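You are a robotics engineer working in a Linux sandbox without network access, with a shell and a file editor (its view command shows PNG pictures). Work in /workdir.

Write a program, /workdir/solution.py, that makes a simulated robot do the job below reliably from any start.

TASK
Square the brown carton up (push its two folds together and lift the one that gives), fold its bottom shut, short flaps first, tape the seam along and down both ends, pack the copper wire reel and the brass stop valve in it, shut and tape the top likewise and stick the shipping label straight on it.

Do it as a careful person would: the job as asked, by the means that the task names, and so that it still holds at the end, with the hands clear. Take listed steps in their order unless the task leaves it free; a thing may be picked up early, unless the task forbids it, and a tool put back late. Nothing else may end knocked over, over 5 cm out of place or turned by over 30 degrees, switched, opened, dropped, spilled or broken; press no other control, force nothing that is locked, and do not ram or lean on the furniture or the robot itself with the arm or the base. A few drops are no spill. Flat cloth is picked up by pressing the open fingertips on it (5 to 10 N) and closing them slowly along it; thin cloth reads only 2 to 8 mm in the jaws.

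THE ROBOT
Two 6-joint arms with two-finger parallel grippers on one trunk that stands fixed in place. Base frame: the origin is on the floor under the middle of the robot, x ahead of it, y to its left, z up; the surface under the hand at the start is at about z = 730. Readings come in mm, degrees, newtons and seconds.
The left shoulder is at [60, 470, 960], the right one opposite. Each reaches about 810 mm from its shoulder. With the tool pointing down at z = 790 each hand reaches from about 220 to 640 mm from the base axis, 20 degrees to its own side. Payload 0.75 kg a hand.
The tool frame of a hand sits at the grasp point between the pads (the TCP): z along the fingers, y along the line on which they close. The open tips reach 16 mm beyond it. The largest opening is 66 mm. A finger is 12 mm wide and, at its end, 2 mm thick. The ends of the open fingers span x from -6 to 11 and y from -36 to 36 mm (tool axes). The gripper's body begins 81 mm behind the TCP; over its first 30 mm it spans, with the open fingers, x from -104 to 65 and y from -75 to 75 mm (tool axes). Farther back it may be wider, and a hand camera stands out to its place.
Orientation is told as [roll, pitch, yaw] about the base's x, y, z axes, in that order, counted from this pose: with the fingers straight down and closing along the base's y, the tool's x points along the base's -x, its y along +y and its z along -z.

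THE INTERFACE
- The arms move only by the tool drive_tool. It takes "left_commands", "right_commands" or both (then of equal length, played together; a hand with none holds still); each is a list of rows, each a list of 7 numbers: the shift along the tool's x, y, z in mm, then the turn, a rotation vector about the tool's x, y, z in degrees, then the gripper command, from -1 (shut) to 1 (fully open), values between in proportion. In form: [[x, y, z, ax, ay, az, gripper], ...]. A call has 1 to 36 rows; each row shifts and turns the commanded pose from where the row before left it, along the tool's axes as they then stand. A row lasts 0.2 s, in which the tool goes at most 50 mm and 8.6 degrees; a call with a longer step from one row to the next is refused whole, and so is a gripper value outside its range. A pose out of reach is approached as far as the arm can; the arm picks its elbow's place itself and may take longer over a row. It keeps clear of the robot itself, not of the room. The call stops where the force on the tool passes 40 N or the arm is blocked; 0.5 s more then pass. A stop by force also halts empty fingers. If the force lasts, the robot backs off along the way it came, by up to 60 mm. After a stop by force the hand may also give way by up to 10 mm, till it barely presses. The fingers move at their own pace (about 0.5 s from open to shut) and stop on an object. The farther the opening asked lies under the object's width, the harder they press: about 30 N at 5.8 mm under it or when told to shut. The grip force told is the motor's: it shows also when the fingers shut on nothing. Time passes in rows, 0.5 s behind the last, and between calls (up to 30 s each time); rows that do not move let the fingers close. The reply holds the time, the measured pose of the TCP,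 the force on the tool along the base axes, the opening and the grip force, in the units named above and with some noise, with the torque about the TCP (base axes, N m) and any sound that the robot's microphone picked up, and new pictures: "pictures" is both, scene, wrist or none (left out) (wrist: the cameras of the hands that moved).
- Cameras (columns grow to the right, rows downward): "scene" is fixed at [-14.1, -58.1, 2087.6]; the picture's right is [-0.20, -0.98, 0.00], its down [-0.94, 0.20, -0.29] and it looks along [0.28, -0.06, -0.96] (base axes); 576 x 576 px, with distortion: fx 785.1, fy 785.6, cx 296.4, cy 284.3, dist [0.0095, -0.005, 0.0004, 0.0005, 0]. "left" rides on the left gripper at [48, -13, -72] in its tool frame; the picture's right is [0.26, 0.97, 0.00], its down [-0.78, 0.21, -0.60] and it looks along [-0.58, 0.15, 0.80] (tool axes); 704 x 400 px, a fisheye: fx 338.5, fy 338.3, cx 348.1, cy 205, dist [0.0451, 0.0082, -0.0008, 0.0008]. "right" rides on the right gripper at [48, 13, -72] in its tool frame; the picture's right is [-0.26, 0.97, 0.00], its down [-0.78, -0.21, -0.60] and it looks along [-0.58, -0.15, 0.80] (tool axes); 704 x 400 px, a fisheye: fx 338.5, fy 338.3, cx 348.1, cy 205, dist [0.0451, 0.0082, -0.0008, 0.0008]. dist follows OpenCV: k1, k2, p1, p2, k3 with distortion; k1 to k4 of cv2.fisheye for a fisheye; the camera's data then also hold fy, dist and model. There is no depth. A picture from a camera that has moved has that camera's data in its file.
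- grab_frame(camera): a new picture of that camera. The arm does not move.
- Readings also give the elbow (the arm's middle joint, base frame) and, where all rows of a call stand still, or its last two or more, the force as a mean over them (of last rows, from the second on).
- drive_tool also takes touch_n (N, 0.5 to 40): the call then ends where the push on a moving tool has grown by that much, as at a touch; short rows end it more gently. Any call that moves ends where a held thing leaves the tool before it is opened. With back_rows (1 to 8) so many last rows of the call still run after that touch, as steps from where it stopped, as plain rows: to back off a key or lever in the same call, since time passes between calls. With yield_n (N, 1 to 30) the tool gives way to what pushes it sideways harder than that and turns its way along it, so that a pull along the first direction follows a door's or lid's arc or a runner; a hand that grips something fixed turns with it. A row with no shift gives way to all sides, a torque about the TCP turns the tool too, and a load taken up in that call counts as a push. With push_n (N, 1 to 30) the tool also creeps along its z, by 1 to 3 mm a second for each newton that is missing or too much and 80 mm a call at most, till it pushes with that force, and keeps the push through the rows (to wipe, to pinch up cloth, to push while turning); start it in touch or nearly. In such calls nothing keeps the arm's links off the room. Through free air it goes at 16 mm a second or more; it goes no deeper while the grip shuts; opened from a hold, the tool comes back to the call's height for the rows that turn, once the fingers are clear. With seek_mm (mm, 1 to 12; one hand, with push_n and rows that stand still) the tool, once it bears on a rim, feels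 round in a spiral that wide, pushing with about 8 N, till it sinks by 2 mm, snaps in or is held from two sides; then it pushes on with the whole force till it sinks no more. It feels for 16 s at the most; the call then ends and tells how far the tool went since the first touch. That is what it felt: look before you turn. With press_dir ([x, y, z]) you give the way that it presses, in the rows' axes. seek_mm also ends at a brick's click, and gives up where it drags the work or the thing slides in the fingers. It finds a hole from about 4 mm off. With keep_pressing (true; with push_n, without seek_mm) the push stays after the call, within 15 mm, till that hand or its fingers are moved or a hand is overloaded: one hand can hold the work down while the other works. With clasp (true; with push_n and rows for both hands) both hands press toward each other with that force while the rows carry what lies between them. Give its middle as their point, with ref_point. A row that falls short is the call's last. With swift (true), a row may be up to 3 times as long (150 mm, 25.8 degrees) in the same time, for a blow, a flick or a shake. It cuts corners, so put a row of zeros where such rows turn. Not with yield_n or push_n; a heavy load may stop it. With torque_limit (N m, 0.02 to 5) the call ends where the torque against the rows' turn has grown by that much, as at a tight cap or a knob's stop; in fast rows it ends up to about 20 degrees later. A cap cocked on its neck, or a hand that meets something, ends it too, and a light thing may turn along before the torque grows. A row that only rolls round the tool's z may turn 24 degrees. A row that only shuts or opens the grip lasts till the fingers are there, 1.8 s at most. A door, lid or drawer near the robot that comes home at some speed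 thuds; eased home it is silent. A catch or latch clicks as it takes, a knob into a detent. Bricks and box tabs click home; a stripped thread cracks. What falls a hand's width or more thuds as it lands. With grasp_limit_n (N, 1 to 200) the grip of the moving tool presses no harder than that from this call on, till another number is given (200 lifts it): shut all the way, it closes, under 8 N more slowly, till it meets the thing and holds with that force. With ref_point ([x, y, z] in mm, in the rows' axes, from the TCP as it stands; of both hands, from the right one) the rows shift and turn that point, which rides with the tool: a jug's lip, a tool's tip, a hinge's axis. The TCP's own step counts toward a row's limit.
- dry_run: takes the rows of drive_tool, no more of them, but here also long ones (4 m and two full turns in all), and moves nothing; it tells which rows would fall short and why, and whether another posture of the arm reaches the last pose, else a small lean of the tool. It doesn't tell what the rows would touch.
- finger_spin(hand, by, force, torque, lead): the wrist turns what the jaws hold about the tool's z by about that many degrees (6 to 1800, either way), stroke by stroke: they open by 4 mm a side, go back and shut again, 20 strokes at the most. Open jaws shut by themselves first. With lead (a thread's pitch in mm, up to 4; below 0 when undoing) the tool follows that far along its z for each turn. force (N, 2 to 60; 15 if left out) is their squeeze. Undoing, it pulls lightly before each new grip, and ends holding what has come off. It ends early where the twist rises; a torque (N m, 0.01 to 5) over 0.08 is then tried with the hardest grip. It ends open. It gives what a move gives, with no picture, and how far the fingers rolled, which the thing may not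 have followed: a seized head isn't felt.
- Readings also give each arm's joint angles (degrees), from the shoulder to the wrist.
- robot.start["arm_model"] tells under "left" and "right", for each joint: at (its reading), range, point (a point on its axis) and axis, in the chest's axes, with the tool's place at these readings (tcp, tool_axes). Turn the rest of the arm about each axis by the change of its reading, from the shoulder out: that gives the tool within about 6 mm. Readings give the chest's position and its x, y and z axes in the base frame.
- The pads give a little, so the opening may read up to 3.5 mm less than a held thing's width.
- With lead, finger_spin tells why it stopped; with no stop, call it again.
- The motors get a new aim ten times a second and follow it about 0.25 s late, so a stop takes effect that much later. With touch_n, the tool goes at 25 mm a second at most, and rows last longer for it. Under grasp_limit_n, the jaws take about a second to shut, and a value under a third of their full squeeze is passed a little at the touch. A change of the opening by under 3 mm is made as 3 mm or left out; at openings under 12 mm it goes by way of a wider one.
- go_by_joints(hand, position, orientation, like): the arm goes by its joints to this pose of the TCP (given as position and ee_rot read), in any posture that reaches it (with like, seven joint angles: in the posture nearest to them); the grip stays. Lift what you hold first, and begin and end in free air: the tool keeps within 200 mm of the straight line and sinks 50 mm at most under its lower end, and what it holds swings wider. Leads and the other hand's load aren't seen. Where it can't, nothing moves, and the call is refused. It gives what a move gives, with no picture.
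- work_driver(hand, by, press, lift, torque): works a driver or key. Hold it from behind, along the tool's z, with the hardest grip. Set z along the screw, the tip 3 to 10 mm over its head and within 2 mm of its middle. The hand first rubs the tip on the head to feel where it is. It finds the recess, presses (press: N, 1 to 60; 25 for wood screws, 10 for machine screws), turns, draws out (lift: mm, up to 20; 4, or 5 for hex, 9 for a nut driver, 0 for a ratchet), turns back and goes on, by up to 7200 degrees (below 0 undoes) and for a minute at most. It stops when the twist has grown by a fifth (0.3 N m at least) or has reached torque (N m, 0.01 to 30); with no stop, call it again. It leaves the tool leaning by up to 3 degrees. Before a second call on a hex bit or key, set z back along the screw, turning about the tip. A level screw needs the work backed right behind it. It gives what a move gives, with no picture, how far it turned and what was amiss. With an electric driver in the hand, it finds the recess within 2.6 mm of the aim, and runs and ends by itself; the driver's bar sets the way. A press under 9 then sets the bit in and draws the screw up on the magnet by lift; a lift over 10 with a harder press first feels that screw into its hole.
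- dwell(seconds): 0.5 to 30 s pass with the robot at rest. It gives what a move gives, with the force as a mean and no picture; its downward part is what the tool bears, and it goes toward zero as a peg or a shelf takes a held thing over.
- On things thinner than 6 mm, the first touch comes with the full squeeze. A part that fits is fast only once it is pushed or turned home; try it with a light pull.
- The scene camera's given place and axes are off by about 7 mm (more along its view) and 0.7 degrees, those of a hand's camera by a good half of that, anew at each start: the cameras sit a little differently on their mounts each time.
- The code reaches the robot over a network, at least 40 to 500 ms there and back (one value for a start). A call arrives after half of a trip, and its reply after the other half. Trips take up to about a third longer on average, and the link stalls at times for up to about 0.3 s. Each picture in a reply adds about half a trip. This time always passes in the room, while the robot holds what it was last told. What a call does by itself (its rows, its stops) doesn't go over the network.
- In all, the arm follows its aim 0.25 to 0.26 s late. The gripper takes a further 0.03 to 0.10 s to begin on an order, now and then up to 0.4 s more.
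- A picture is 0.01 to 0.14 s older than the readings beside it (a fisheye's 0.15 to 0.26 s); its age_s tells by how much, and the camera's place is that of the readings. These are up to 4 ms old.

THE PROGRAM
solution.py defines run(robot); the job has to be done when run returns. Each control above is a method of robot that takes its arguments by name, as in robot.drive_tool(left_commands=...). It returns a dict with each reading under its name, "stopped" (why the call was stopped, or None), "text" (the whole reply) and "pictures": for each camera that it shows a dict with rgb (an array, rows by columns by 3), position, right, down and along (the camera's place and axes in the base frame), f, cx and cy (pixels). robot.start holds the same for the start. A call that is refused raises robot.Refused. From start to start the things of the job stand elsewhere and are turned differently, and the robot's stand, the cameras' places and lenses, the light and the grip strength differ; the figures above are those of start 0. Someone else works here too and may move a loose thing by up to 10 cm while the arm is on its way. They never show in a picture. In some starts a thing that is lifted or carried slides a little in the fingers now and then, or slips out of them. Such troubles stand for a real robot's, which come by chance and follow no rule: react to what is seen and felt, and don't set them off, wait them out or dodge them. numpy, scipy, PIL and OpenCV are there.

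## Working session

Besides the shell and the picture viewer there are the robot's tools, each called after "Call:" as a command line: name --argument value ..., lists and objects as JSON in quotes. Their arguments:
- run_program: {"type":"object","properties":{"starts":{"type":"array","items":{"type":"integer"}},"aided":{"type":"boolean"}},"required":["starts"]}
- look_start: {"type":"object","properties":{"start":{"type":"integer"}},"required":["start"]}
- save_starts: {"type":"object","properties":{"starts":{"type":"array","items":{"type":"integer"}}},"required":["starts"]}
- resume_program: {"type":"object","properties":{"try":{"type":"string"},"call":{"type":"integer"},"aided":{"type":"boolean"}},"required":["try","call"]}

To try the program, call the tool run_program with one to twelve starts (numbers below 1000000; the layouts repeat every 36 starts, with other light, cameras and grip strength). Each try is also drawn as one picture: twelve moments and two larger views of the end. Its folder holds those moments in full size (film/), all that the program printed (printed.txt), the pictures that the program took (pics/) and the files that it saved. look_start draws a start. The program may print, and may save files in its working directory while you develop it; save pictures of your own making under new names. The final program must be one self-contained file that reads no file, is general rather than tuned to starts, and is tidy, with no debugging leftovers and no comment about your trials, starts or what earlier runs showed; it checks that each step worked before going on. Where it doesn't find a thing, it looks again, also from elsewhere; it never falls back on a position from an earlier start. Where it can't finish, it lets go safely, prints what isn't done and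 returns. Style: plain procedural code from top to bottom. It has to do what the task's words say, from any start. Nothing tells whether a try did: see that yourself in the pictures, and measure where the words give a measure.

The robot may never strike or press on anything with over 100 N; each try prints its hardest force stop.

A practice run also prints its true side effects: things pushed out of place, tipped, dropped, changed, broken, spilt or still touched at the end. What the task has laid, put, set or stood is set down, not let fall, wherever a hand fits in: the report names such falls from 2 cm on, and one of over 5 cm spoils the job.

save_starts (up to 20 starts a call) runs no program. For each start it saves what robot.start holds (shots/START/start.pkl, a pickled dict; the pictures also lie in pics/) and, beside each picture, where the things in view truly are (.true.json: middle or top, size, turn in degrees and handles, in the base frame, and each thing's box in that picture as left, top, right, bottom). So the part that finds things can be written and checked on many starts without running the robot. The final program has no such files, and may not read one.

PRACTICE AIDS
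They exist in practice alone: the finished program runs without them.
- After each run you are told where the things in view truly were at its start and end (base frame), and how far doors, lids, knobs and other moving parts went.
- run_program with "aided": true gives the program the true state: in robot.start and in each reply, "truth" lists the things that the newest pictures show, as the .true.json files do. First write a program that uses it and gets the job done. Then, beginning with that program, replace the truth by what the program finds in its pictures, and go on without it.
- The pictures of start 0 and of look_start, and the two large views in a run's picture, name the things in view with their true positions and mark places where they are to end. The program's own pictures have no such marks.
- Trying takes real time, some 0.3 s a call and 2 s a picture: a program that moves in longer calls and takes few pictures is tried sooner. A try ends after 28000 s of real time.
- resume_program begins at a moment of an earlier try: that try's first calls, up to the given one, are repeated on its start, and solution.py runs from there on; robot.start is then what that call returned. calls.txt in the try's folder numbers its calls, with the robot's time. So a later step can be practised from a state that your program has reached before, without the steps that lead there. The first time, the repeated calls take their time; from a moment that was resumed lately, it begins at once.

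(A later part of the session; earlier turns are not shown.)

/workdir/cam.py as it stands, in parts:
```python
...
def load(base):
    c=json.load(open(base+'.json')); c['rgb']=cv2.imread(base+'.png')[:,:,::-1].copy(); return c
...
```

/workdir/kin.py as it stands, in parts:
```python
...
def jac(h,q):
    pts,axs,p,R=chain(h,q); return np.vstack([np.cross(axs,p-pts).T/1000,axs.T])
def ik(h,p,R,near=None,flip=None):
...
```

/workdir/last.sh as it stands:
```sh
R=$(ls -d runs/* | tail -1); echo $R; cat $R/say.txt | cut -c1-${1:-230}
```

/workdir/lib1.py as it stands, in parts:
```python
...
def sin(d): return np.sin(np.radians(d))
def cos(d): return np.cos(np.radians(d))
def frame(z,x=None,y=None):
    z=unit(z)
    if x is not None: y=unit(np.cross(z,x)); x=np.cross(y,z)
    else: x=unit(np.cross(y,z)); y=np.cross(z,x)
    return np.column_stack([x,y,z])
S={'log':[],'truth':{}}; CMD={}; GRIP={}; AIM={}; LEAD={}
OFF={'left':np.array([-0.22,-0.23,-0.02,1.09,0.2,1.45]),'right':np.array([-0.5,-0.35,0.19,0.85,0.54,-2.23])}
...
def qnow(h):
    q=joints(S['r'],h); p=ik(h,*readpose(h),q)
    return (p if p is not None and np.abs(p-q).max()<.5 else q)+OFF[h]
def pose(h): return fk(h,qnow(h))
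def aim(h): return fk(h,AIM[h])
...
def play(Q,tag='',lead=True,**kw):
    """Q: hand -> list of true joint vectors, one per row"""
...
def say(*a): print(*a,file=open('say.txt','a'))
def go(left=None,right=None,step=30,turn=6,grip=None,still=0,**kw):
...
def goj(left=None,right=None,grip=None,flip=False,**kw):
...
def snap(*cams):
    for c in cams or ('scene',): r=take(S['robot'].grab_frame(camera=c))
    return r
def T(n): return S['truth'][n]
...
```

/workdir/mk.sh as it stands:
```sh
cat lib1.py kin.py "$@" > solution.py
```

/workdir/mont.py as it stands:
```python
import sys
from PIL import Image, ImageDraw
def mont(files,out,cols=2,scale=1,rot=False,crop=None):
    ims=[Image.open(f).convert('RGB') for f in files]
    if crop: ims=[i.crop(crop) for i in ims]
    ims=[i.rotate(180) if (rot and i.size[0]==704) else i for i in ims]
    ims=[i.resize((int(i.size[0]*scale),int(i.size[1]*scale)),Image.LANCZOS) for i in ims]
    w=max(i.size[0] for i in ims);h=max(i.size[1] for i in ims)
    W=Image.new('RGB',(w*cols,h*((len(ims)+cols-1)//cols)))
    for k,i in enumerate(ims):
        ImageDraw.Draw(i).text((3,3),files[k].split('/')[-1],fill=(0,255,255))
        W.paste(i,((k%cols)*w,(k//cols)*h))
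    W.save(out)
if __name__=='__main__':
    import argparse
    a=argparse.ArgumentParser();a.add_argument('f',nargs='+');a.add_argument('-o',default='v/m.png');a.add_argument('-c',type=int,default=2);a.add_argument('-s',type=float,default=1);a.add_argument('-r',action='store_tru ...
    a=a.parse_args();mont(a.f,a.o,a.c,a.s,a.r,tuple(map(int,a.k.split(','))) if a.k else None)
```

View /workdir/runs/010_start1/film.png

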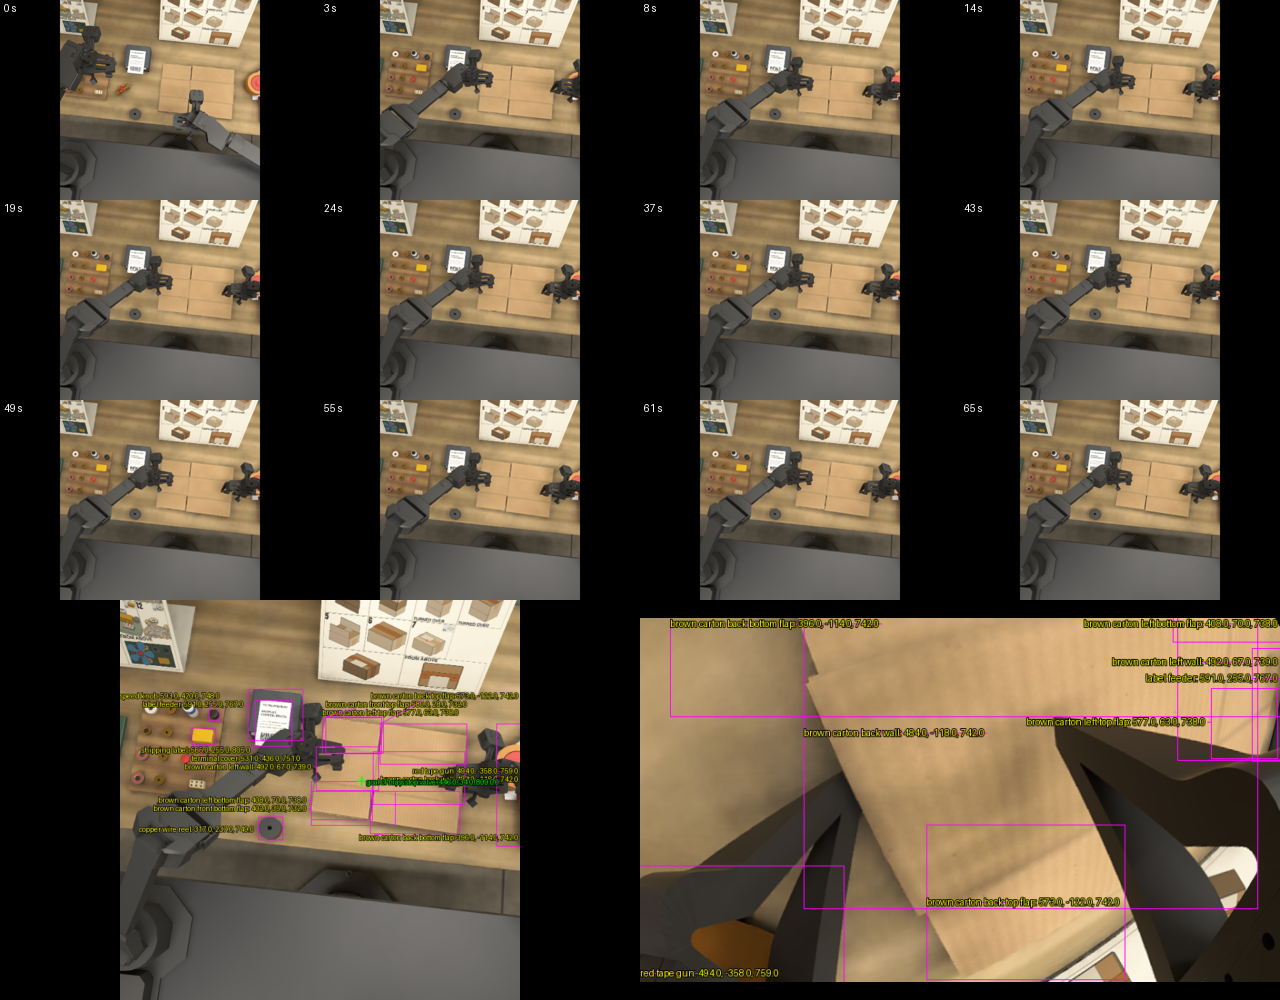

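```bash
cd /workdir && sh last.sh && cat runs/010_start1/printed.txt | tail -30; python3 - <<'E'
import pickle
L=pickle.load(open('runs/010_start1/log.pkl','rb'))
seen={}
for r in L:
    for t in r.get('truth') or []: seen[t['name']]=t
for k,t in seen.items(): print({a:b for a,b in t.items() if a!='box'})
print(L[5]['text'])
E
```

```text
runs/010_start1
#1 2.9  |l [462. 115. 857.] e[-3. -1. -3.] F[-6.  5.  2.] w66 |r [ 462. -225.  857.] e[-1. -1.  0.] F[-2. -1.  1.] w66  lw=2 rton[470.  20. 732.]y-90t0
#2 4.6  |l [462. 113. 787.] e[-2. -0. -1.] F[ 1. -1.  3.] w66 |r [ 462. -223.  787.] e[-3.  2.  0.] F[ 1. -0.  2.] w66  lw=2 rton[470.  20. 732.]y-90t0
#3 6.2  |l [462. 110. 760.] e[ 0.  0. -0.] F[-7.  5.  5.] w66 |r [ 462. -220.  765.] e[-4.  4. -2.] F[-5. -2.  3.] w66  lw=2 rton[470.  20. 733.]y-90t0
#4 7.1 settle |l [462. 110. 760.] e[ 2. -3.  1.] F[ 2. -1.  2.] w66  lw=2 rton[470.  20. 732.]y-90t0
#5 8.0 settle |r [ 462. -220.  765.] e[-1.  4. -2.] F[-1.  0.  1.] w66  lw=2 rton[469.  21. 732.]y-89t0
#6 9.3 --3 8 |l [462. 102. 760.] e[ 2.  4. -0.] F[-8.  8.  6.] w66 |r [ 462. -212.  765.] e[-1. -1. -3.] F[-5. -3.  1.] w66  lw=2 rton[470.  23. 732.]y-90t0
#7 10.6  |l [462.  95. 760.] e[ 5. 10. -0.] F[-10.  11.   8.] w66 |r [ 462. -205.  765.] e[ 2. -8. -4.] F[-6. -7.  3.] w66  lw=2 rton[472.  22. 732.]y-90t0
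#8 12.2  |l [462.  91. 760.] e[ 6. 13. -1.] F[-11.  13.   9.] w66 |r [ 462. -201.  777.] e[  1. -12.  -8.] F[-1. -5. -6.] w66  lw=2 rton[473.  22. 734.]y-90t1
#9 13.9  |l [462.  85. 760.] e[ 9. 18. -1.] F[-12.  16.  12.] w66 |r [ 462. -195.  789.] e[  4. -18.  -9.] F[-0. -7. -5.] w66  lw=2 rton[476.  21. 737.]y-90t3
#10 15.7  |l [462. 100. 760.] e[8. 4. 0.] F[ 9. -5.  0.] w66 |r [ 462. -210.  765.] e[ 0. -4. -2.] F[ 1. -1.  2.] w66  lw=2 rton[474.  21. 732.]y-90t0
#11 16.8  |l [466. 114. 787.] e[ 1.  4. -8.] F[ 6. -4. -6.] w66 |r [ 466. -222.  787.] e[-3. -0. -5.] F[ 6.  3. -4.] w66  lw=2 rton[473.  22. 732.]y-91t0
#12 18.5  |l [466. 111. 758.] e[1. 2. 2.] F[-8.  6.  8.] w66 |r [ 466. -219.  765.] e[-4.  4. -2.] F[-5. -1.  3.] w66  lw=2 rton[473.  22. 732.]y-91t0
#13 19.3 settle |l [466. 111. 758.] e[3. 0. 2.] F[-4.  4. 12.] w66  lw=2 rton[473.  22. 732.]y-91t0
#14 20.2 settle |r [ 466. -219.  765.] e[-1.  4. -1.] F[-2.  0.  1.] w66  lw=2 rton[473.  22. 732.]y-91t0
#15 21.5 --1 8 |l [466. 103. 758.] e[4. 6. 2.] F[-8.  8.  8.] w66 |r [ 466. -211.  765.] e[-2.  1. -2.] F[-6. -4.  2.] w66  lw=2 rton[474.  26. 732.]y-91t0
#16 22.7  |l [466.  96. 758.] e[ 8. 11.  2.] F[-10.  12.  11.] w66 |r [ 466. -204.  765.] e[ 1. -6. -3.] F[-6. -8.  2.] w66  lw=2 rton[477.  25. 732.]y-91t0
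#17 24.4  |l [466.  92. 758.] e[ 9. 15.  1.] F[-7. 12. 14.] w66 |r [ 466. -200.  777.] e[  1. -11.  -8.] F[-0. -5. -5.] w66  lw=2 rton[478.  24. 734.]y-91t1
#18 26.0  |l [466.  86. 758.] e[12. 20.  1.] F[-12.  16.  12.] w66 |r [ 466. -194.  789.] e[  3. -17.  -9.] F[ 0. -8. -4.] w66  lw=2 rton[480.  23. 737.]y-91t3
#19 27.9  |l [466. 101. 758.] e[9. 6. 2.] F[ 9. -4.  1.] w66 |r [ 466. -209.  765.] e[ 2. -3. -2.] F[ 1. -1.  2.] w66  lw=2 rton[479.  23. 732.]y-91t0
#20 28.9  |l [473. 117. 787.] e[ 2.  5. -8.] F[ 6. -4. -4.] w66 |r [ 466. -220.  787.] e[-2.  0. -6.] F[ 5.  3. -4.] w66  lw=2 rton[479.  24. 732.]y-91t0
#21 30.6  |l [473. 114. 762.] e[ 2.  1. -0.] F[-5.  4.  2.] w66 |r [ 466. -217.  766.] e[-4.  5. -2.] F[-5. -3.  3.] w66  lw=2 rton[479.  24. 732.]y-91t0
#22 31.5 settle |l [473. 114. 762.] e[ 2. -2. -1.] F[ 2. -1.  1.] w66  lw=2 rton[478.  24. 732.]y-91t0
#23 32.3 settle |r [ 466. -217.  766.] e[-2.  4. -2.] F[-2. -2. -0.] w66  lw=2 rton[478.  24. 732.]y-91t0
#24 33.6 --5 9 |l [473. 106. 762.] e[ 2.  4. -2.] F[-5.  5.  2.] w66 |r [ 467. -209.  766.] e[ 0. -1. -3.] F[-4. -4.  2.] w66  lw=2 rton[478.  27. 732.]y-91t0
#25 34.9  |l [473.  99. 762.] e[ 5. 10. -2.] F[-7.  8.  3.] w66 |r [ 467. -202.  766.] e[ 2. -8. -4.] F[-6. -7.  2.] w66  lw=2 rton[481.  26. 732.]y-91t0
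#26 36.5  |l [473.  95. 762.] e[ 8. 13. -2.] F[-8. 10.  6.] w66 |r [ 467. -198.  778.] e[  2. -12.  -8.] F[ 0. -6. -5.] w66  lw=2 rton[482.  25. 734.]y-91t1
#27 38.3  |l [473.  89. 762.] e[10. 19. -3.] F[-9. 13.  8.] w66 |r [ 467. -192.  790.] e[  4. -18. -10.] F[ 1. -8. -5.] w66  lw=2 rton[484.  24. 737.]y-91t3
#28 40.1  |l [473. 104. 762.] e[ 7.  6. -2.] F[ 9. -4. -2.] w66 |r [ 467. -207.  766.] e[ 1. -3. -3.] F[ 2. -1.  3.] w66  lw=2 rton[482.  26. 732.]y-91t0
#29 41.4  |l [476. 120. 787.] e[ 1.  6. -7.] F[ 4. -2. -4.] w66 |r [ 469. -217.  787.] e[-3. -0. -6.] F[ 6.  3. -4.] w66  lw=2 rton[481.  26. 732.]y-91t0
#30 43.0  |l [476. 117. 760.] e[ 2.  1. -0.] F[-6.  5.  6.] w66 |r [ 469. -214.  768.] e[-4.  4. -2.] F[-4. -3.  3.] w66  lw=2 rton[481.  26. 732.]y-91t0
#31 43.9 settle |l [476. 117. 760.] e[ 3. -2.  0.] F[ 4. -2.  6.] w66  lw=2 rton[481.  26. 732.]y-91t0
#32 44.8 settle |r [ 469. -214.  768.] e[-1.  4. -2.] F[-2. -1.  2.] w66  lw=2 rton[481.  26. 732.]y-91t0
#33 46.1 --3 11 |l [476. 109. 760.] e[ 4.  6. -0.] F[-4.  4.  3.] w66 |r [ 470. -206.  768.] e[-1.  0. -3.] F[-6. -5.  3.] w66  lw=2 rton[482.  30. 732.]y-92t0
#34 47.4  |l [476. 102. 760.] e[ 5. 12. -0.] F[-9. 10.  7.] w66 |r [ 470. -199.  768.] e[ 1. -6. -3.] F[-7. -7.  3.] w66  lw=2 rton[483.  30. 732.]y-91t0
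#35 49.1  |l [476.  98. 760.] e[ 9. 15. -1.] F[-9. 12.  8.] w66 |r [ 470. -195.  780.] e[  4. -11.  -7.] F[ 4. -4. -5.] w66  lw=2 rton[486.  29. 734.]y-91t1
#36 50.7  |l [476.  92. 760.] e[11. 20. -1.] F[-11.  15.  12.] w66 |r [ 470. -189.  792.] e[  5. -18.  -9.] F[ 1. -8. -4.] w66  lw=2 rton[488.  28. 737.]y-92t3
#37 52.6  |l [476. 107. 760.] e[8. 7. 0.] F[ 8. -4. -0.] w66 |r [ 470. -204.  768.] e[ 1. -4. -3.] F[ 2. -1.  3.] w66  lw=2 rton[486.  29. 732.]y-92t0
#38 53.6  |l [482. 123. 787.] e[ 1.  4. -9.] F[ 7. -5. -5.] w66 |r [ 469. -214.  787.] e[-3.  1. -5.] F[ 7.  2. -5.] w66  lw=2 rton[486.  29. 732.]y-92t0
#39 55.3  |l [482. 120. 760.] e[1. 0. 0.] F[-5.  5.  5.] w66 |r [ 469. -211.  763.] e[-4.  4. -2.] F[-4. -3.  2.] w66  lw=2 rton[486.  29. 732.]y-92t0
#40 56.2 settle |l [482. 120. 760.] e[ 3. -1.  0.] F[2. 1. 7.] w66  lw=2 rton[486.  29. 732.]y-92t0
#41 57.0 settle |r [ 469. -211.  763.] e[-2.  4. -2.] F[-1. -1. -0.] w66  lw=2 rton[486.  29. 732.]y-92t0
#42 58.3 --3 6 |l [482. 112. 760.] e[ 4.  6. -0.] F[-8.  6.  6.] w66 |r [ 469. -203.  763.] e[-3.  2. -3.] F[-5. -3.  2.] w66  lw=2 rton[487.  34. 732.]y-92t0
#43 59.5  |l [481. 105. 760.] e[ 7. 12. -0.] F[-9. 11.  8.] w66 |r [ 469. -196.  763.] e[-0. -5. -3.] F[-7. -7.  3.] w66  lw=2 rton[489.  33. 732.]y-92t0
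#44 61.2  |l [481. 101. 760.] e[ 9. 15. -0.] F[-8. 10.  8.] w66 |r [ 469. -192.  775.] e[ 1. -9. -9.] F[ 1. -5. -6.] w66  lw=2 rton[490.  32. 734.]y-92t1
#45 62.9  |l [481.  95. 760.] e[12. 20. -1.] F[-10.  14.  11.] w66 |r [ 470. -186.  787.] e[  4. -16.  -9.] F[ 1. -7. -4.] w66  lw=2 rton[493.  31. 737.]y-92t3
#46 64.7  |l [482. 110. 760.] e[8. 6. 0.] F[ 9. -5. -1.] w66 |r [ 469. -201.  763.] e[-0. -2. -2.] F[ 2. -1.  2.] w66  lw=2 rton[491.  32. 732.]y-92t0
{'name': 'brown carton', 'centre': [491.0, 32.0, 732.0], 'size': [220.0, 101.0, 4.0], 'yaw': -92.0, 'tilt': 0, 'foot_top_z': [730.0, 734.0]}
{'name': 'copper wire reel', 'centre': [317.0, 237.0, 749.0], 'size': [54.0, 54.0, 38.0], 'yaw': 128.0, 'tilt': 0, 'foot_top_z': [730.0, 768.0]}
{'name': 'brown carton inside', 'top': [446.0, 34.0, 809.0], 'size': [208.0, 138.0], 'yaw': -92.0}
{'name': 'brass stop valve', 'centre': [433.0, 316.0, 750.0], 'size': [72.0, 32.0, 41.0], 'yaw': -51.0, 'tilt': 0, 'foot_top_z': [730.0, 771.0]}
{'name': 'shipping label', 'centre': [565.0, 255.0, 805.0], 'size': [76.0, 114.0, 0.0], 'yaw': -90.0, 'tilt': 0, 'foot_top_z': [804.0, 806.0]}
{'name': 'brown carton front bottom flap', 'centre': [402.0, 35.0, 732.0], 'handles': [[374.0, 72.0, 732.0]], 'moves': 'turns', 'axis': [0.04, 1.0, 0.0], 'pivot': [440.0, 34.0, 732.0], 'now': 0.0, 'shut_open': [90.0, 0.0]}
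{'name': 'brown carton left bottom flap', 'centre': [408.0, 70.0, 739.0], 'handles': [[377.0, 48.0, 739.0]], 'moves': 'turns', 'axis': [-0.04, -1.0, 0.04], 'pivot': [446.0, 69.0, 739.0], 'now': 0.0, 'shut_open': [90.0, 0.0]}
{'name': 'brown carton back bottom flap', 'centre': [396.0, -114.0, 742.0], 'handles': [[364.0, -149.0, 742.0]], 'moves': 'turns', 'axis': [-0.04, -1.0, 0.0], 'pivot': [434.0, -116.0, 742.0], 'now': 0.0, 'shut_open': [90.0, 0.0]}
{'name': 'brown carton left wall', 'centre': [492.0, 67.0, 739.0], 'moves': 'turns', 'axis': [-1.0, 0.04, 0.0], 'pivot': [489.0, -8.0, 740.0], 'now': 2.0, 'shut_open': [90.0, 0.0]}
{'name': 'brown carton back wall', 'centre': [484.0, -118.0, 742.0], 'moves': 'turns', 'axis': [-1.0, 0.04, 0.0], 'pivot': [480.0, -228.0, 740.0], 'now': 178.0, 'shut_open': [90.0, 0.0]}
{'name': 'terminal block', 'centre': [407.0, 433.0, 748.0], 'size': [36.0, 18.0, 16.0], 'yaw': -90.0, 'tilt': 0, 'foot_top_z': [740.0, 756.0]}
{'name': 'terminal cover', 'centre': [531.0, 436.0, 751.0], 'size': [50.0, 32.0, 22.0], 'yaw': -90.0, 'tilt': 0, 'foot_top_z': [740.0, 762.0]}
{'name': 'brown carton left top flap', 'centre': [577.0, 63.0, 739.0], 'handles': [[607.0, 62.0, 739.0]], 'moves': 'turns', 'axis': [0.04, 1.0, -0.04], 'pivot': [539.0, 65.0, 739.0], 'now': 0.0, 'shut_open': [90.0, 0.0]}
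{'name': 'brown carton front top flap', 'centre': [580.0, 28.0, 732.0], 'handles': [[609.0, 26.0, 732.0]], 'moves': 'turns', 'axis': [-0.04, -1.0, 0.0], 'pivot': [542.0, 29.0, 732.0], 'now': 0.0, 'shut_open': [90.0, 0.0]}
{'name': 'shaft cap', 'centre': [469.0, 475.0, 746.0], 'size': [22.0, 22.0, 13.0], 'yaw': -90.0, 'tilt': 0, 'foot_top_z': [740.0, 753.0]}
{'name': 'label feeder', 'centre': [591.0, 255.0, 767.0], 'size': [120.0, 118.0, 75.0], 'yaw': -90.0, 'tilt': 0, 'foot_top_z': [730.0, 805.0]}
{'name': 'red tape gun', 'centre': [494.0, -358.0, 759.0], 'size': [307.0, 125.0, 58.0], 'yaw': 5.0, 'tilt': 0, 'foot_top_z': [730.0, 788.0], 'handles': [[402.0, -383.0, 759.0]]}
{'name': 'brown carton back top flap', 'centre': [573.0, -122.0, 742.0], 'handles': [[603.0, -123.0, 742.0]], 'moves': 'turns', 'axis': [0.04, 1.0, 0.0], 'pivot': [535.0, -120.0, 742.0], 'now': 0.0, 'shut_open': [90.0, 0.0]}
{'name': 'speed knob', 'centre': [593.0, 420.0, 748.0], 'size': [24.0, 24.0, 16.0], 'yaw': -90.0, 'tilt': 0, 'foot_top_z': [740.0, 756.0]}
time_s: 8.0
left_position: [463.5, 108.7, 757.5]
left_ee_rot: [-21.6, -1.5, -2.3]
left_force: [0.5, -0.7, 1.5]
left_ft_torque: [0.09, 0.09, -0.11]
left_gripper_width: 66.0
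left_gripper_force: 0.0
left_joint angles: [35.6, 45.8, 0.0, 81.8, 26.2, 42.0, 15.0]
left_elbow: [269.1, 321.1, 1126.0]
right_position: [460.9, -215.0, 760.6]
right_ee_rot: [21.9, 0.3, -1.4]
right_force: [-1.0, 0.1, 1.4]
right_ft_torque: [0.02, 0.12, 0.11]
right_gripper_width: 66.0
right_gripper_force: 0.1
right_joint angles: [24.3, 37.6, 0.0, 98.3, 32.4, 39.1, 1.2]
right_elbow: [269.9, -374.8, 1160.9]
right joints allow a turn about the tool's z of: [170.0, -170.0]
chest position: [-0.1, -0.1, 960.0]
chest axes: [[1.0, 0.0, 0.0], [0.0, 1.0, 0.0], [0.0, 0.0, 1.0]]
```

```bash
cd /workdir && cat > stiff.py <<'E'
exec(open('lib1.py').read()); exec(open('kin.py').read())
import glob
np.set_printoptions(precision=2)
D={h:[] for h in HANDS}
for run in ['runs/008_start1','runs/009_start1','runs/010_start1']:
    L=pickle.load(open(run+'/log.pkl','rb'))
    for r in L[1:]:
        if 'left_position' not in r or r.get('stopped') or 'cmd' not in r: continue
        S['r']=r
        for h in HANDS:
            q=qnow(h)-OFF[h]; qc=ik(h,*r['cmd'][h],q)
            if qc is None: continue
            tau=jac(h,q).T@np.r_[r[h+'_force'],r[h+'_ft_torque']]
            D[h].append(np.r_[np.radians(q-qc),tau])
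for h in HANDS:
    A=np.array(D[h]);print(h,len(A))
    for j in range(6):
        x,y=A[:,j],A[:,6+j];k,b=np.polyfit(x,y,1)
        print(j,'k',round(k,1),'b',round(b,2),'res',round(np.std(y-k*x-b),3),'range deg',np.degrees([x.min(),x.max()]),'tau',y.min().round(2),y.max().round(2))
E
python3 stiff.py
```

```text
left 99
0 k 38.3 b -0.23 res 0.554 range deg [-3.42  0.07] tau -2.84 0.43
1 k 122.3 b -1.15 res 1.804 range deg [-1.7   1.81] tau -7.85 1.44
2 k 160.8 b 0.44 res 1.075 range deg [-1.18  0.71] tau -3.81 4.0
3 k 30.2 b 0.01 res 0.24 range deg [-1.33  0.11] tau -1.11 0.17
4 k 71.1 b 0.7 res 1.158 range deg [-0.36  1.35] tau -1.85 3.55
5 k 8.0 b -0.01 res 0.071 range deg [-0.56  1.88] tau -0.14 0.31
right 99
0 k 65.4 b 0.02 res 0.579 range deg [-4.59  0.36] tau -5.46 0.95
1 k 117.2 b -0.36 res 1.21 range deg [-1.69  1.77] tau -6.94 3.25
2 k 148.0 b -0.07 res 0.807 range deg [-0.71  1.19] tau -1.9 4.08
3 k 4.2 b -0.42 res 0.394 range deg [-0.78  1.86] tau -1.33 0.33
4 k 89.9 b 0.12 res 0.908 range deg [-0.62  1.62] tau -1.62 3.8
5 k 7.1 b 0.1 res 0.098 range deg [-1.77  2.12] tau -0.09 0.55
```

```bash
cd /workdir && cat > e6.py <<'E'
def settle(hs=HANDS,n=1,skip=None):
    """integrate the measured error into the lead; skip = direction left uncorrected"""
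    for i in range(n):
        for h in hs:
            p,R=pose(h);a,A=aim(h)
            if skip is not None: a=a-skip*((a-p)@skip)
            q=ik(h,a,A,AIM[h]); LEAD[h]=LEAD[h]+np.clip(q-qnow(h),-2,2)*.8
        play({h:[AIM[h]] for h in hs},lead=False,tag='settle')
def main(robot):
    tl,tr=25,25
    RL=frame(-Y*sin(tl)-Z*cos(tl),x=Y); RR=frame(Y*sin(tr)-Z*cos(tr),x=-Y)
    oR=lambda p:(p-RR@[-3,0,16],RR); oL=lambda p:(p-RL@[-3,0,16],RL)
    t=T('brown carton'); a=t['yaw']; u=np.array([cos(a),sin(a),0]); v=np.cross(Z,u)
    c=np.array([*t['centre'][:2],TABLE])-10*v; A=c-110*u; C=c+260*u
    say(ik('left',*oL(A)),ik('right',*oR(C)))
    goj(oL(A-10*u+130*Z),oR(C+10*u+130*Z),grip={'left':0.,'right':0.},pictures='both')
    zA,zC=4.,8.6
    go(oL(A-8*u+30*Z),oR(C+8*u+30*Z),step=20)
    go(oL(A-6*u+zA*Z),oR(C+6*u+zC*Z),step=6);settle(n=2);snap('left','right')
    for d in (4,12,20,28,36,44,52,60,68):
        r=go(oL(A+d*u+zA*Z),oR(C-d*u+zC*Z),step=3,tag=f'--{d}',lead=False)
        if r['stopped']: break
        settle(skip=u)
        if d in(12,36,60): snap('left','right')
        if T('left wall')['now']>4: break
    snap('left','right','scene')
E
sh mk.sh e6.py
```

```text
(no output)
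```

Call:
run_program --starts '[1]' --aided true

```text
start 1: the program ran to its end; ended at 31 s after 29 calls; force stops 1, the hardest at 43 N; side effects: carton is still touched; carton right is still touched; carton back is still touched; carton left is still touched; carton gun is still touched; picture: runs/011_start1/film.png
truly, at the start (base frame, mm): brown carton middle [470.0, 20.0, 732.0], turned -90.0 degrees; copper wire reel middle [317.0, 237.0, 749.0], turned 128.0 degrees; brown carton inside top [425.0, 20.0, 808.0], turned -90.0 degrees; brass stop valve middle [433.0, 316.0, 750.0], turned -51.0 degrees; shipping label middle [565.0, 255.0, 805.0], turned -90.0 degrees; brown carton front bottom flap middle [381.0, 20.0, 732.0], turned to 0.0 degrees (shut 90.0, open 0.0); brown carton left bottom flap middle [385.0, 55.0, 738.0], turned to 0.0 degrees (shut 90.0, open 0.0); brown carton back bottom flap middle [381.0, -130.0, 741.0], turned to 0.0 degrees (shut 90.0, open 0.0); brown carton left wall middle [470.0, 55.0, 738.0], turned to 2.0 degrees (shut 90.0, open 0.0); brown carton back wall middle [470.0, -130.0, 741.0], turned to 178.0 degrees (shut 90.0, open 0.0); terminal block middle [407.0, 433.0, 748.0], turned -90.0 degrees; terminal cover middle [531.0, 436.0, 751.0], turned -90.0 degrees; brown carton left top flap middle [555.0, 55.0, 738.0], turned to 0.0 degrees (shut 90.0, open 0.0); brown carton front top flap middle [559.0, 20.0, 732.0], turned to 0.0 degrees (shut 90.0, open 0.0); shaft cap middle [469.0, 475.0, 746.0], turned -90.0 degrees; label feeder middle [591.0, 255.0, 767.0], turned -90.0 degrees
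truly, at the end (base frame, mm): brown carton middle [488.0, 18.0, 733.0], turned -94.0 degrees; copper wire reel middle [317.0, 237.0, 749.0], turned 128.0 degrees; brown carton inside top [444.0, 21.0, 810.0], turned -94.0 degrees; brass stop valve middle [433.0, 316.0, 750.0], turned -51.0 degrees; shipping label middle [565.0, 255.0, 805.0], turned -90.0 degrees; brown carton right wall middle [475.0, -167.0, 734.0], turned to 2.0 degrees (shut 90.0, open 0.0); brown carton left wall middle [491.0, 53.0, 740.0], turned to 2.0 degrees (shut 90.0, open 0.0); red tape gun middle [497.0, -361.0, 759.0], turned 3.0 degrees; brown carton right top flap middle [559.0, -173.0, 734.0], turned to 0.0 degrees (shut 90.0, open 0.0); brown carton back wall middle [477.0, -132.0, 740.0], turned to 178.0 degrees (shut 90.0, open 0.0); brown carton left bottom flap middle [406.0, 59.0, 740.0], turned to 0.0 degrees (shut 90.0, open 0.0); brown carton left top flap middle [576.0, 47.0, 740.0], turned to 0.0 degrees (shut 90.0, open 0.0); brown carton right bottom flap middle [390.0, -160.0, 734.0], turned to 0.0 degrees (shut 90.0, open 0.0); brown carton back top flap middle [566.0, -138.0, 740.0], turned to 0.0 degrees (shut 90.0, open 0.0); brown carton front bottom flap middle [400.0, 25.0, 733.0], turned to 0.1 degrees (shut 90.0, open 0.0); brown carton front top flap middle [577.0, 11.0, 733.0], turned to 0.0 degrees (shut 90.0, open 0.0)
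truly, parts that move: brown carton front bottom flap turns from 90 (shut) to 0 (open) degrees: 0 at the start, 0 to 0.1 on the way, 0.1 at the end; brown carton left bottom flap turns from 90 (shut) to 0 (open) degrees: 0 at the start, 0 to 0 on the way, 0 at the end; brown carton back bottom flap turns from 90 (shut) to 0 (open) degrees: 0 at the start, 0 to 0 on the way, 0 at the end; brown carton left wall turns from 90 (shut) to 0 (open) degrees: 2 at the start, 2 to 2 on the way, 2 at the end; brown carton back wall turns from 90 (shut) to 0 (open) degrees: 178 at the start, 178 to 178 on the way, 178 at the end; brown carton left top flap turns from 90 (shut) to 0 (open) degrees: 0 at the start, 0 to 0 on the way, 0 at the end; brown carton front top flap turns from 90 (shut) to 0 (open) degrees: 0 at the start, 0 to 0 on the way, 0 at the end; brown carton right wall turns from 90 (shut) to 0 (open) degrees: 2 at the start, 2 to 2 on the way, 2 at the end
```

```bash
cd /workdir && sh last.sh
```

```text
runs/011_start1
[ 32.  44.  89.  36.  38. -85.] [  19.   38.  103.   41.   38. -104.]
#1 4.0  |l [460. 149. 873.] e[-1. -1. -2.] F[0. 1. 3.] w33 |r [ 460. -259.  873.] e[-2.  0. -2.] F[ 7.  2. -3.] w33  lw=2 rton[470.  20. 732.]y-90t0 rw=2
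#2 6.2  |l [460. 147. 773.] e[-3. -0. -2.] F[-2.  1.  3.] w33 |r [ 460. -257.  773.] e[-4.  3. -2.] F[ 0. -1.  2.] w33  lw=2 rton[470.  20. 732.]y-90t0 rw=2
#3 7.8  |l [460. 145. 747.] e[ 1. -1.  3.] F[-4.  4.  6.] w32 |r [ 460. -255.  752.] e[-3.  5. -1.] F[-5. -1.  3.] w33  lw=2 rton[470.  20. 732.]y-90t0 rw=2
#4 8.7 settle |l [460. 145. 747.] e[ 2. -1.  3.] F[-7.  8. 16.] w34 |r [ 460. -255.  752.] e[-2.  5. -2.] F[-3. -1.  1.] w33  lw=2 rton[470.  20. 732.]y-90t0 rw=2
#5 9.6 settle |l [460. 145. 747.] e[ 3. -1.  3.] F[-4.  7. 20.] w34 |r [ 460. -255.  752.] e[ 0.  3. -2.] F[4. 2. 3.] w33  lw=2 rton[470.  20. 732.]y-90t0 rw=2
#8 11.5 --4 |l [460. 135. 747.] e[5. 8. 3.] F[-14.  15.  22.] w31 |r [ 460. -245.  752.] e[-0. -3. -1.] F[-5. -2.  2.] w33  lw=2 rton[470.  22. 732.]y-90t0 rw=2
#9 12.3 settle |l [460. 135. 747.] e[6. 8. 3.] F[-6. 11. 20.] w34 |r [ 460. -245.  752.] e[-0. -3. -1.] F[-2. -2.  0.] w33  lw=2 rton[470.  22. 732.]y-90t0 rw=2
#10 13.6 --12 |l [460. 127. 747.] e[ 9. 13.  3.] F[-10.  15.  20.] w34 |r [ 460. -237.  752.] e[ 4. -9.  1.] F[-4. -5.  2.] w33  lw=2 rton[471.  24. 732.]y-90t0 rw=2
#11 14.5 settle |l [460. 127. 747.] e[8. 9. 4.] F[ 0.  5. 16.] w33 |r [ 460. -237.  752.] e[  6. -12.   1.] F[-0. -5.  1.] w33  lw=2 rton[469.  20. 733.]y-90t0 rw=2
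#14 16.2 --20 |l [460. 119. 747.] e[ 9. 17.  3.] F[-9. 16. 23.] w34 |r [ 460. -229.  752.] e[  7. -20.   1.] F[ -7. -11.   4.] w33  lw=2 rton[469.  20. 732.]y-90t0 rw=2
#15 17.1 settle |l [460. 119. 747.] e[ 8. 17.  3.] F[ 1. 11. 24.] w33 |r [ 460. -229.  752.] e[  6. -20.   0.] F[ 0. -9.  4.] w33  lw=2 rton[469.  20. 732.]y-90t0 rw=2
#16 18.4 --28 |l [460. 111. 747.] e[ 9. 25.  3.] F[-11.  20.  28.] w34 |r [ 460. -221.  752.] e[  7. -28.   0.] F[ -4. -11.   5.] w33  lw=2 rton[469.  20. 732.]y-90t0 rw=2
#17 19.3 settle |l [460. 111. 747.] e[ 9. 25.  3.] F[ 1. 14. 29.] w33 |r [ 460. -221.  752.] e[  6. -28.  -0.] F[  4. -10.   6.] w33  lw=2 rton[469.  20. 732.]y-90t0 rw=2
#18 20.5 --36 |l [460. 103. 747.] e[10. 33.  3.] F[-11.  22.  30.] w34 |r [ 460. -213.  752.] e[  6. -36.  -0.] F[ -5. -16.   9.] w33  lw=2 rton[470.  20. 732.]y-90t0 rw=2
#19 21.5 settle |l [460. 103. 747.] e[ 9. 33.  4.] F[-4.  3.  1.] w33 |r [ 460. -213.  752.] e[  6. -37.  -0.] F[-1. -1.  0.] w33 stopped in row 1 (left hand): the force on the tool passed its limit a lw=2 rton[470.  20. 732.]y-90
#22 25.9 --44 |l [460.  95. 747.] e[24. 40.  3.] F[-16.  29.  21.] w34 |r [ 460. -205.  752.] e[ 20. -45.   1.] F[ -9. -23.  12.] w33  lw=2 rton[478.  19. 732.]y-92t0 rw=2
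#23 26.7 settle |l [460.  95. 747.] e[25. 40.  3.] F[-3. 22. 15.] w34 |r [ 460. -205.  752.] e[ 20. -46.   1.] F[  5. -18.   5.] w33  lw=2 rton[480.  19. 732.]y-93t0 rw=2
#24 28.0 --52 |l [460.  87. 747.] e[30. 48.  4.] F[-12.  28.  10.] w34 |r [ 460. -197.  752.] e[ 20. -54.   1.] F[ -3. -23.   6.] w33  lw=2 rton[484.  18. 732.]y-93t0 rw=2
#25 28.9 settle |l [460.  87. 747.] e[34. 48.  4.] F[ 6. 20.  2.] w33 |r [ 460. -197.  752.] e[ 16. -54.   0.] F[  7. -21.   2.] w32  lw=2 rton[487.  18. 732.]y-94t0 rw=2
#26 30.1 --60 |l [460.  79. 747.] e[36. 57.  5.] F[0. 0. 0.] w33 |r [ 460. -189.  752.] e[ 14. -62.   0.] F[-4. -1.  1.] w33 stopped in row 3 (left hand): the arm was blocked (hand on something o lw=2 rton[488.  18. 733.]y-94t1 rw
```

```bash
cd /workdir && ls runs/011_start1/pics/*.png && python3 mont.py $(ls runs/011_start1/pics/*.png | grep -v scene | sed -n '3,4p;7,10p') -r
```

```text
runs/011_start1/pics/000_left.png
runs/011_start1/pics/000_right.png
runs/011_start1/pics/000_scene.png
runs/011_start1/pics/001_left.png
runs/011_start1/pics/001_right.png
runs/011_start1/pics/001_scene.png
runs/011_start1/pics/007_left.png
runs/011_start1/pics/008_right.png
runs/011_start1/pics/013_left.png
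runs/011_start1/pics/015_right.png
runs/011_start1/pics/023_left.png
runs/011_start1/pics/024_right.png
runs/011_start1/pics/031_left.png
runs/011_start1/pics/032_right.png
runs/011_start1/pics/033_scene.png
```

View /workdir/v/m.png

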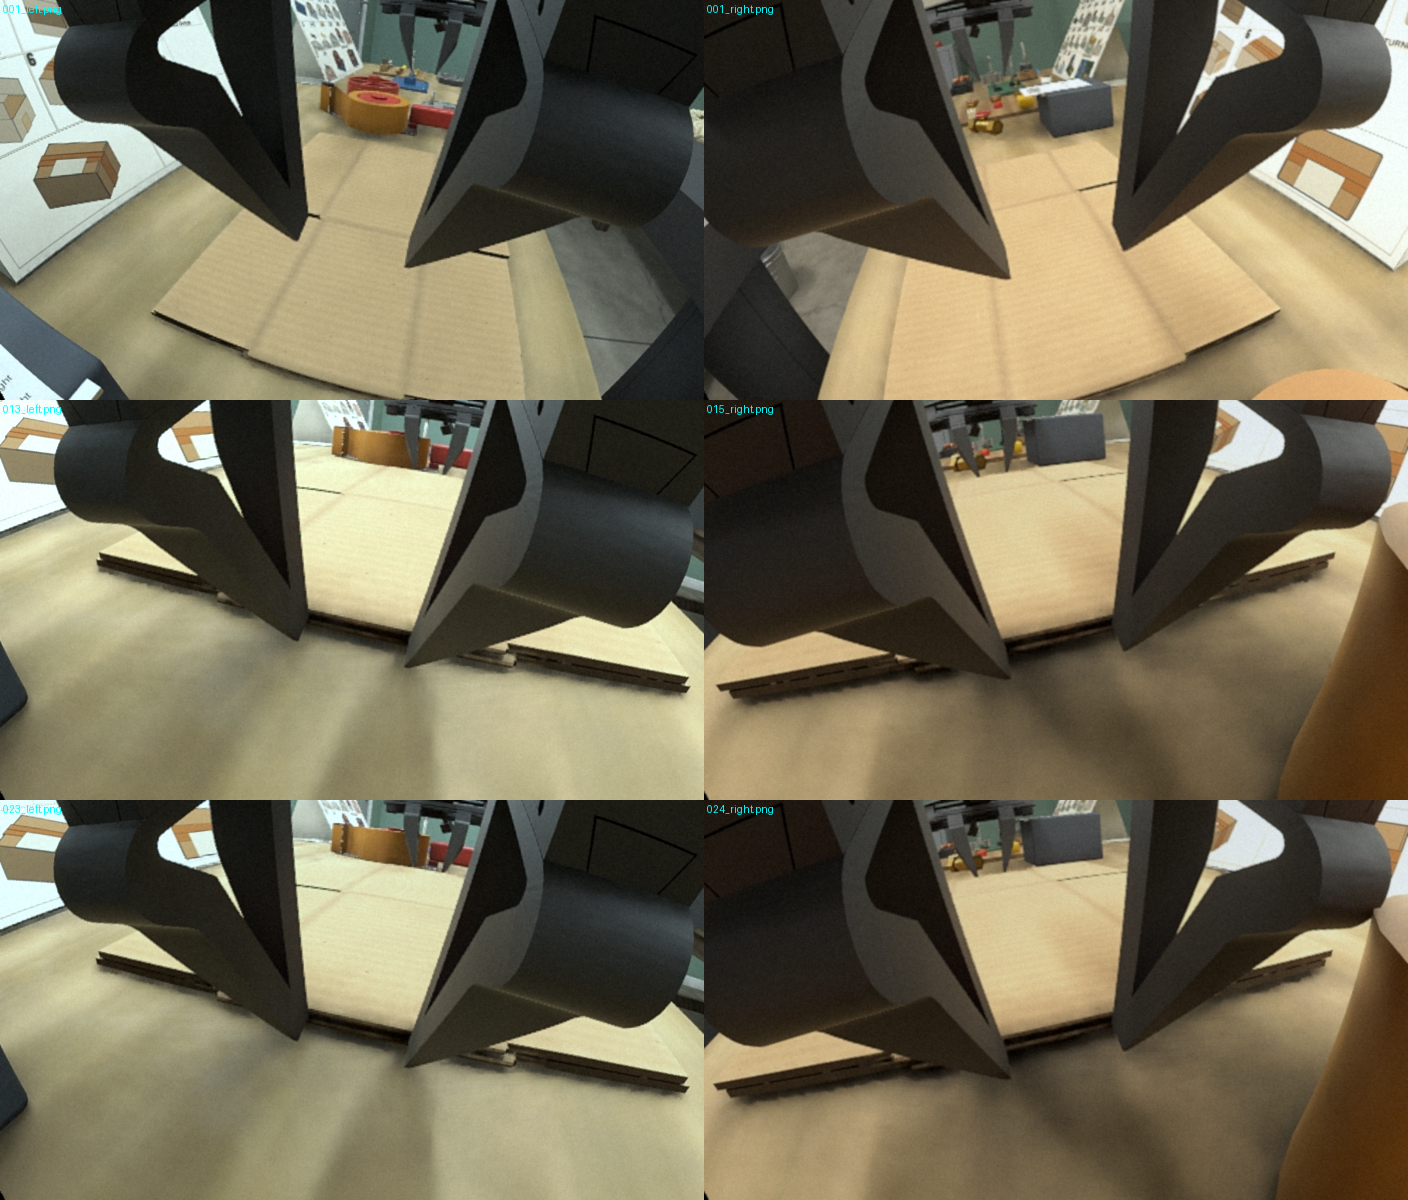

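```bash
cd /workdir && cat > e6.py <<'E'
def settle(hs=HANDS,n=1,skip=None):
    """integrate the measured error into the lead; skip = direction left uncorrected"""
    for i in range(n):
        for h in hs:
            p,R=pose(h);a,A=aim(h)
            if skip is not None: a=a-skip*((a-p)@skip)
            q=ik(h,a,A,AIM[h]); LEAD[h]=LEAD[h]+np.clip(q-qnow(h),-2,2)*.8
        play({h:[AIM[h]] for h in hs},lead=False,tag='settle')
def main(robot):
    tl,tr=25,25
    RL=frame(-Y*sin(tl)-Z*cos(tl),x=Y); RR=frame(Y*sin(tr)-Z*cos(tr),x=-Y)
    oR=lambda p:(p-RR@[-3,0,16],RR); oL=lambda p:(p-RL@[-3,0,16],RL)
    t=T('brown carton'); a=t['yaw']; u=np.array([cos(a),sin(a),0]); v=np.cross(Z,u)
    c=np.array([*t['centre'][:2],TABLE])-10*v; A=c-110*u; C=c+260*u
    goj(oL(A-10*u+130*Z),oR(C+10*u+130*Z),grip={'left':0.,'right':0.},pictures='both')
    zA,zC=7.5,9.5
    go(oL(A-8*u+30*Z),oR(C+8*u+30*Z),step=20)
    go(oL(A-6*u+zA*Z),oR(C+6*u+zC*Z),step=6);settle(n=1)
    for d,l in ((4,0),(14,0),(24,0),(24,6),(24,12),(32,12),(38,12),(38,20),(44,20),(50,20),(50,30)):
        r=go(oL(A+d*u+zA*Z),oR(C-d*u+(zC+l)*Z),step=3,tag=f'--{d} {l}',lead=False)
        if r['stopped']: break
        if l==0: settle(skip=u)
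        if l and d in(24,38,50): snap('left','right')
        if T('left wall')['now']>4: break
    snap('left','right','scene')
E
sh mk.sh e6.py
```

```text
(no output)
```

Call:
run_program --starts '[1]' --aided true

```text
start 1: the program ran to its end; ended at 24 s after 26 calls; force stops 0; side effects: carton is still touched; carton right is still touched; carton back is still touched; carton left is still touched; picture: runs/012_start1/film.png
truly, at the start (base frame, mm): brown carton middle [470.0, 20.0, 732.0], turned -90.0 degrees; copper wire reel middle [317.0, 237.0, 749.0], turned 128.0 degrees; brown carton inside top [425.0, 20.0, 808.0], turned -90.0 degrees; brass stop valve middle [433.0, 316.0, 750.0], turned -51.0 degrees; shipping label middle [565.0, 255.0, 805.0], turned -90.0 degrees; brown carton front bottom flap middle [381.0, 20.0, 732.0], turned to 0.0 degrees (shut 90.0, open 0.0); brown carton left bottom flap middle [385.0, 55.0, 738.0], turned to 0.0 degrees (shut 90.0, open 0.0); brown carton back bottom flap middle [381.0, -130.0, 741.0], turned to 0.0 degrees (shut 90.0, open 0.0); brown carton left wall middle [470.0, 55.0, 738.0], turned to 2.0 degrees (shut 90.0, open 0.0); brown carton back wall middle [470.0, -130.0, 741.0], turned to 178.0 degrees (shut 90.0, open 0.0); terminal block middle [407.0, 433.0, 748.0], turned -90.0 degrees; terminal cover middle [531.0, 436.0, 751.0], turned -90.0 degrees; brown carton left top flap middle [555.0, 55.0, 738.0], turned to 0.0 degrees (shut 90.0, open 0.0); brown carton front top flap middle [559.0, 20.0, 732.0], turned to 0.0 degrees (shut 90.0, open 0.0); shaft cap middle [469.0, 475.0, 746.0], turned -90.0 degrees; label feeder middle [591.0, 255.0, 767.0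], turned -90.0 degrees
truly, at the end (base frame, mm): brown carton middle [477.0, 20.0, 732.0], turned -90.0 degrees; copper wire reel middle [317.0, 237.0, 749.0], turned 128.0 degrees; brown carton inside top [433.0, 19.0, 809.0], turned -90.0 degrees; brass stop valve middle [433.0, 316.0, 750.0], turned -51.0 degrees; shipping label middle [565.0, 255.0, 805.0], turned -90.0 degrees; brown carton left wall middle [477.0, 55.0, 742.0], turned to 4.3 degrees (shut 90.0, open 0.0); brown carton right wall middle [477.0, -165.0, 737.0], turned to 4.3 degrees (shut 90.0, open 0.0); brown carton right bottom flap middle [392.0, -165.0, 737.0], turned to -0.0 degrees (shut 90.0, open 0.0); brown carton left bottom flap middle [392.0, 55.0, 742.0], turned to 0.0 degrees (shut 90.0, open 0.0); red tape gun middle [494.0, -358.0, 759.0], turned 5.0 degrees; brown carton back wall middle [477.0, -130.0, 747.0], turned to 175.7 degrees (shut 90.0, open 0.0); brown carton left top flap middle [562.0, 55.0, 742.0], turned to 0.0 degrees (shut 90.0, open 0.0); brown carton right top flap middle [562.0, -165.0, 737.0], turned to -0.0 degrees (shut 90.0, open 0.0); brown carton back bottom flap middle [388.0, -130.0, 747.0], turned to 0.0 degrees (shut 90.0, open 0.0); brown carton front bottom flap middle [388.0, 20.0, 732.0], turned to -0.0 degrees (shut 90.0, open 0.0); brown carton front top flap middle [566.0, 20.0, 732.0], turned to 0.0 degrees (shut 90.0, open 0.0)
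truly, parts that move: brown carton front bottom flap turns from 90 (shut) to 0 (open) degrees: 0 at the start, 0 to 0 on the way, -0 at the end; brown carton left bottom flap turns from 90 (shut) to 0 (open) degrees: 0 at the start, 0 to 0 on the way, 0 at the end; brown carton back bottom flap turns from 90 (shut) to 0 (open) degrees: 0 at the start, 0 to 0 on the way, 0 at the end; brown carton left wall turns from 90 (shut) to 0 (open) degrees: 2 at the start, 2 to 4.3 on the way, 4.3 at the end; brown carton back wall turns from 90 (shut) to 0 (open) degrees: 178 at the start, 175.7 to 178 on the way, 175.7 at the end; brown carton left top flap turns from 90 (shut) to 0 (open) degrees: 0 at the start, 0 to 0 on the way, 0 at the end; brown carton front top flap turns from 90 (shut) to 0 (open) degrees: 0 at the start, 0 to 0 on the way, 0 at the end; brown carton right wall turns from 90 (shut) to 0 (open) degrees: 2 at the start, 2 to 4.3 on the way, 4.3 at the end
```

```bash
cd /workdir && sh last.sh; python3 mont.py $(ls $(ls -d runs/* | tail -1)/pics/*.png | grep -v scene | tail -4) -r
```

```text
runs/012_start1
#1 3.9  |l [460. 149. 873.] e[-1. -1. -2.] F[0. 1. 3.] w33 |r [ 460. -259.  873.] e[-1. -0. -3.] F[ 7.  2. -3.] w33  lw=2 rton[470.  20. 732.]y-90t0 rw=2
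#2 6.0  |l [460. 147. 773.] e[-2.  0. -2.] F[-0.  0.  3.] w33 |r [ 460. -257.  773.] e[-3.  3. -2.] F[ 1. -1.  2.] w33  lw=2 rton[470.  20. 732.]y-90t0 rw=2
#3 7.5  |l [460. 145. 751.] e[ 1. -0. -0.] F[-6.  5.  6.] w33 |r [ 460. -255.  753.] e[-4.  5. -2.] F[-5. -1.  3.] w33  lw=2 rton[470.  20. 732.]y-90t0 rw=2
#4 8.4 settle |l [460. 145. 751.] e[ 1. -1. -0.] F[-4.  4.  4.] w33 |r [ 460. -255.  753.] e[-2.  4. -2.] F[-4. -1.  3.] w33  lw=2 rton[470.  20. 732.]y-90t0 rw=2
#5 9.8 --4 0 |l [460. 135. 751.] e[ 3.  3. -0.] F[-5.  6.  3.] w33 |r [ 460. -245.  753.] e[ 2. -3. -1.] F[-4. -4.  2.] w33  lw=2 rton[470.  22. 732.]y-90t0 rw=2
#6 10.7 settle |l [460. 135. 751.] e[ 3.  3. -0.] F[0. 2. 4.] w33 |r [ 460. -245.  753.] e[ 2. -3. -1.] F[-3. -3.  1.] w33  lw=2 rton[470.  22. 732.]y-90t0 rw=2
#7 12.2 --14 0 |l [460. 125. 751.] e[ 7. 12. -0.] F[-8. 11.  7.] w33 |r [ 460. -235.  753.] e[  5. -13.  -1.] F[-5. -7.  3.] w33  lw=2 rton[472.  21. 732.]y-91t0 rw=2
#8 13.0 settle |l [460. 125. 751.] e[ 7. 12. -0.] F[6. 4. 7.] w33 |r [ 460. -235.  753.] e[  5. -13.  -1.] F[ 0. -7.  1.] w33  lw=2 rton[473.  21. 732.]y-90t0 rw=2
#9 14.5 --24 0 |l [460. 115. 751.] e[ 7. 22. -0.] F[-10.  18.  12.] w34 |r [ 460. -225.  753.] e[  6. -23.  -1.] F[ -5. -12.   2.] w33  lw=2 rton[473.  21. 732.]y-90t0 rw=2
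#10 15.3 settle |l [460. 115. 751.] e[ 7. 22. -0.] F[ 4. 11. 12.] w34 |r [ 460. -225.  753.] e[  6. -23.  -1.] F[ 3. -9. -0.] w33  lw=2 rton[473.  21. 732.]y-90t0 rw=2
#11 16.4 --24 6 |l [460. 115. 751.] e[ 7. 22. -0.] F[ 2. 10. 11.] w34 |r [ 460. -225.  759.] e[  3. -23.  -7.] F[ 3. -9. -3.] w33  lw=2 rton[473.  21. 732.]y-90t0 rw=2
#14 18.1 --24 12 |l [460. 115. 751.] e[ 7. 22. -0.] F[ 2. 10.  9.] w33 |r [ 460. -225.  765.] e[  1. -23. -11.] F[ 6. -6. -6.] w33  lw=2 rton[474.  21. 732.]y-90t0 rw=2
#17 19.8 --32 12 |l [460. 107. 751.] e[ 7. 30. -0.] F[-9. 19. 12.] w34 |r [ 460. -217.  765.] e[  0. -31. -11.] F[  0. -13.  -3.] w33  lw=3 rton[473.  21. 732.]y-90t0 rw=3
#18 21.1 --38 12 |l [460. 101. 751.] e[11. 35. -0.] F[-12.  24.  15.] w34 |r [ 460. -211.  765.] e[  3. -38. -10.] F[ -3. -18.  -1.] w33  lw=3 rton[477.  20. 732.]y-90t0 rw=3
#21 22.8 --38 20 |l [460. 101. 751.] e[12. 35. -0.] F[-10.  22.  14.] w34 |r [ 460. -211.  773.] e[  3. -38. -15.] F[ -0. -14.  -6.] w33  lw=4 rton[477.  20. 732.]y-90t0 rw=4
```

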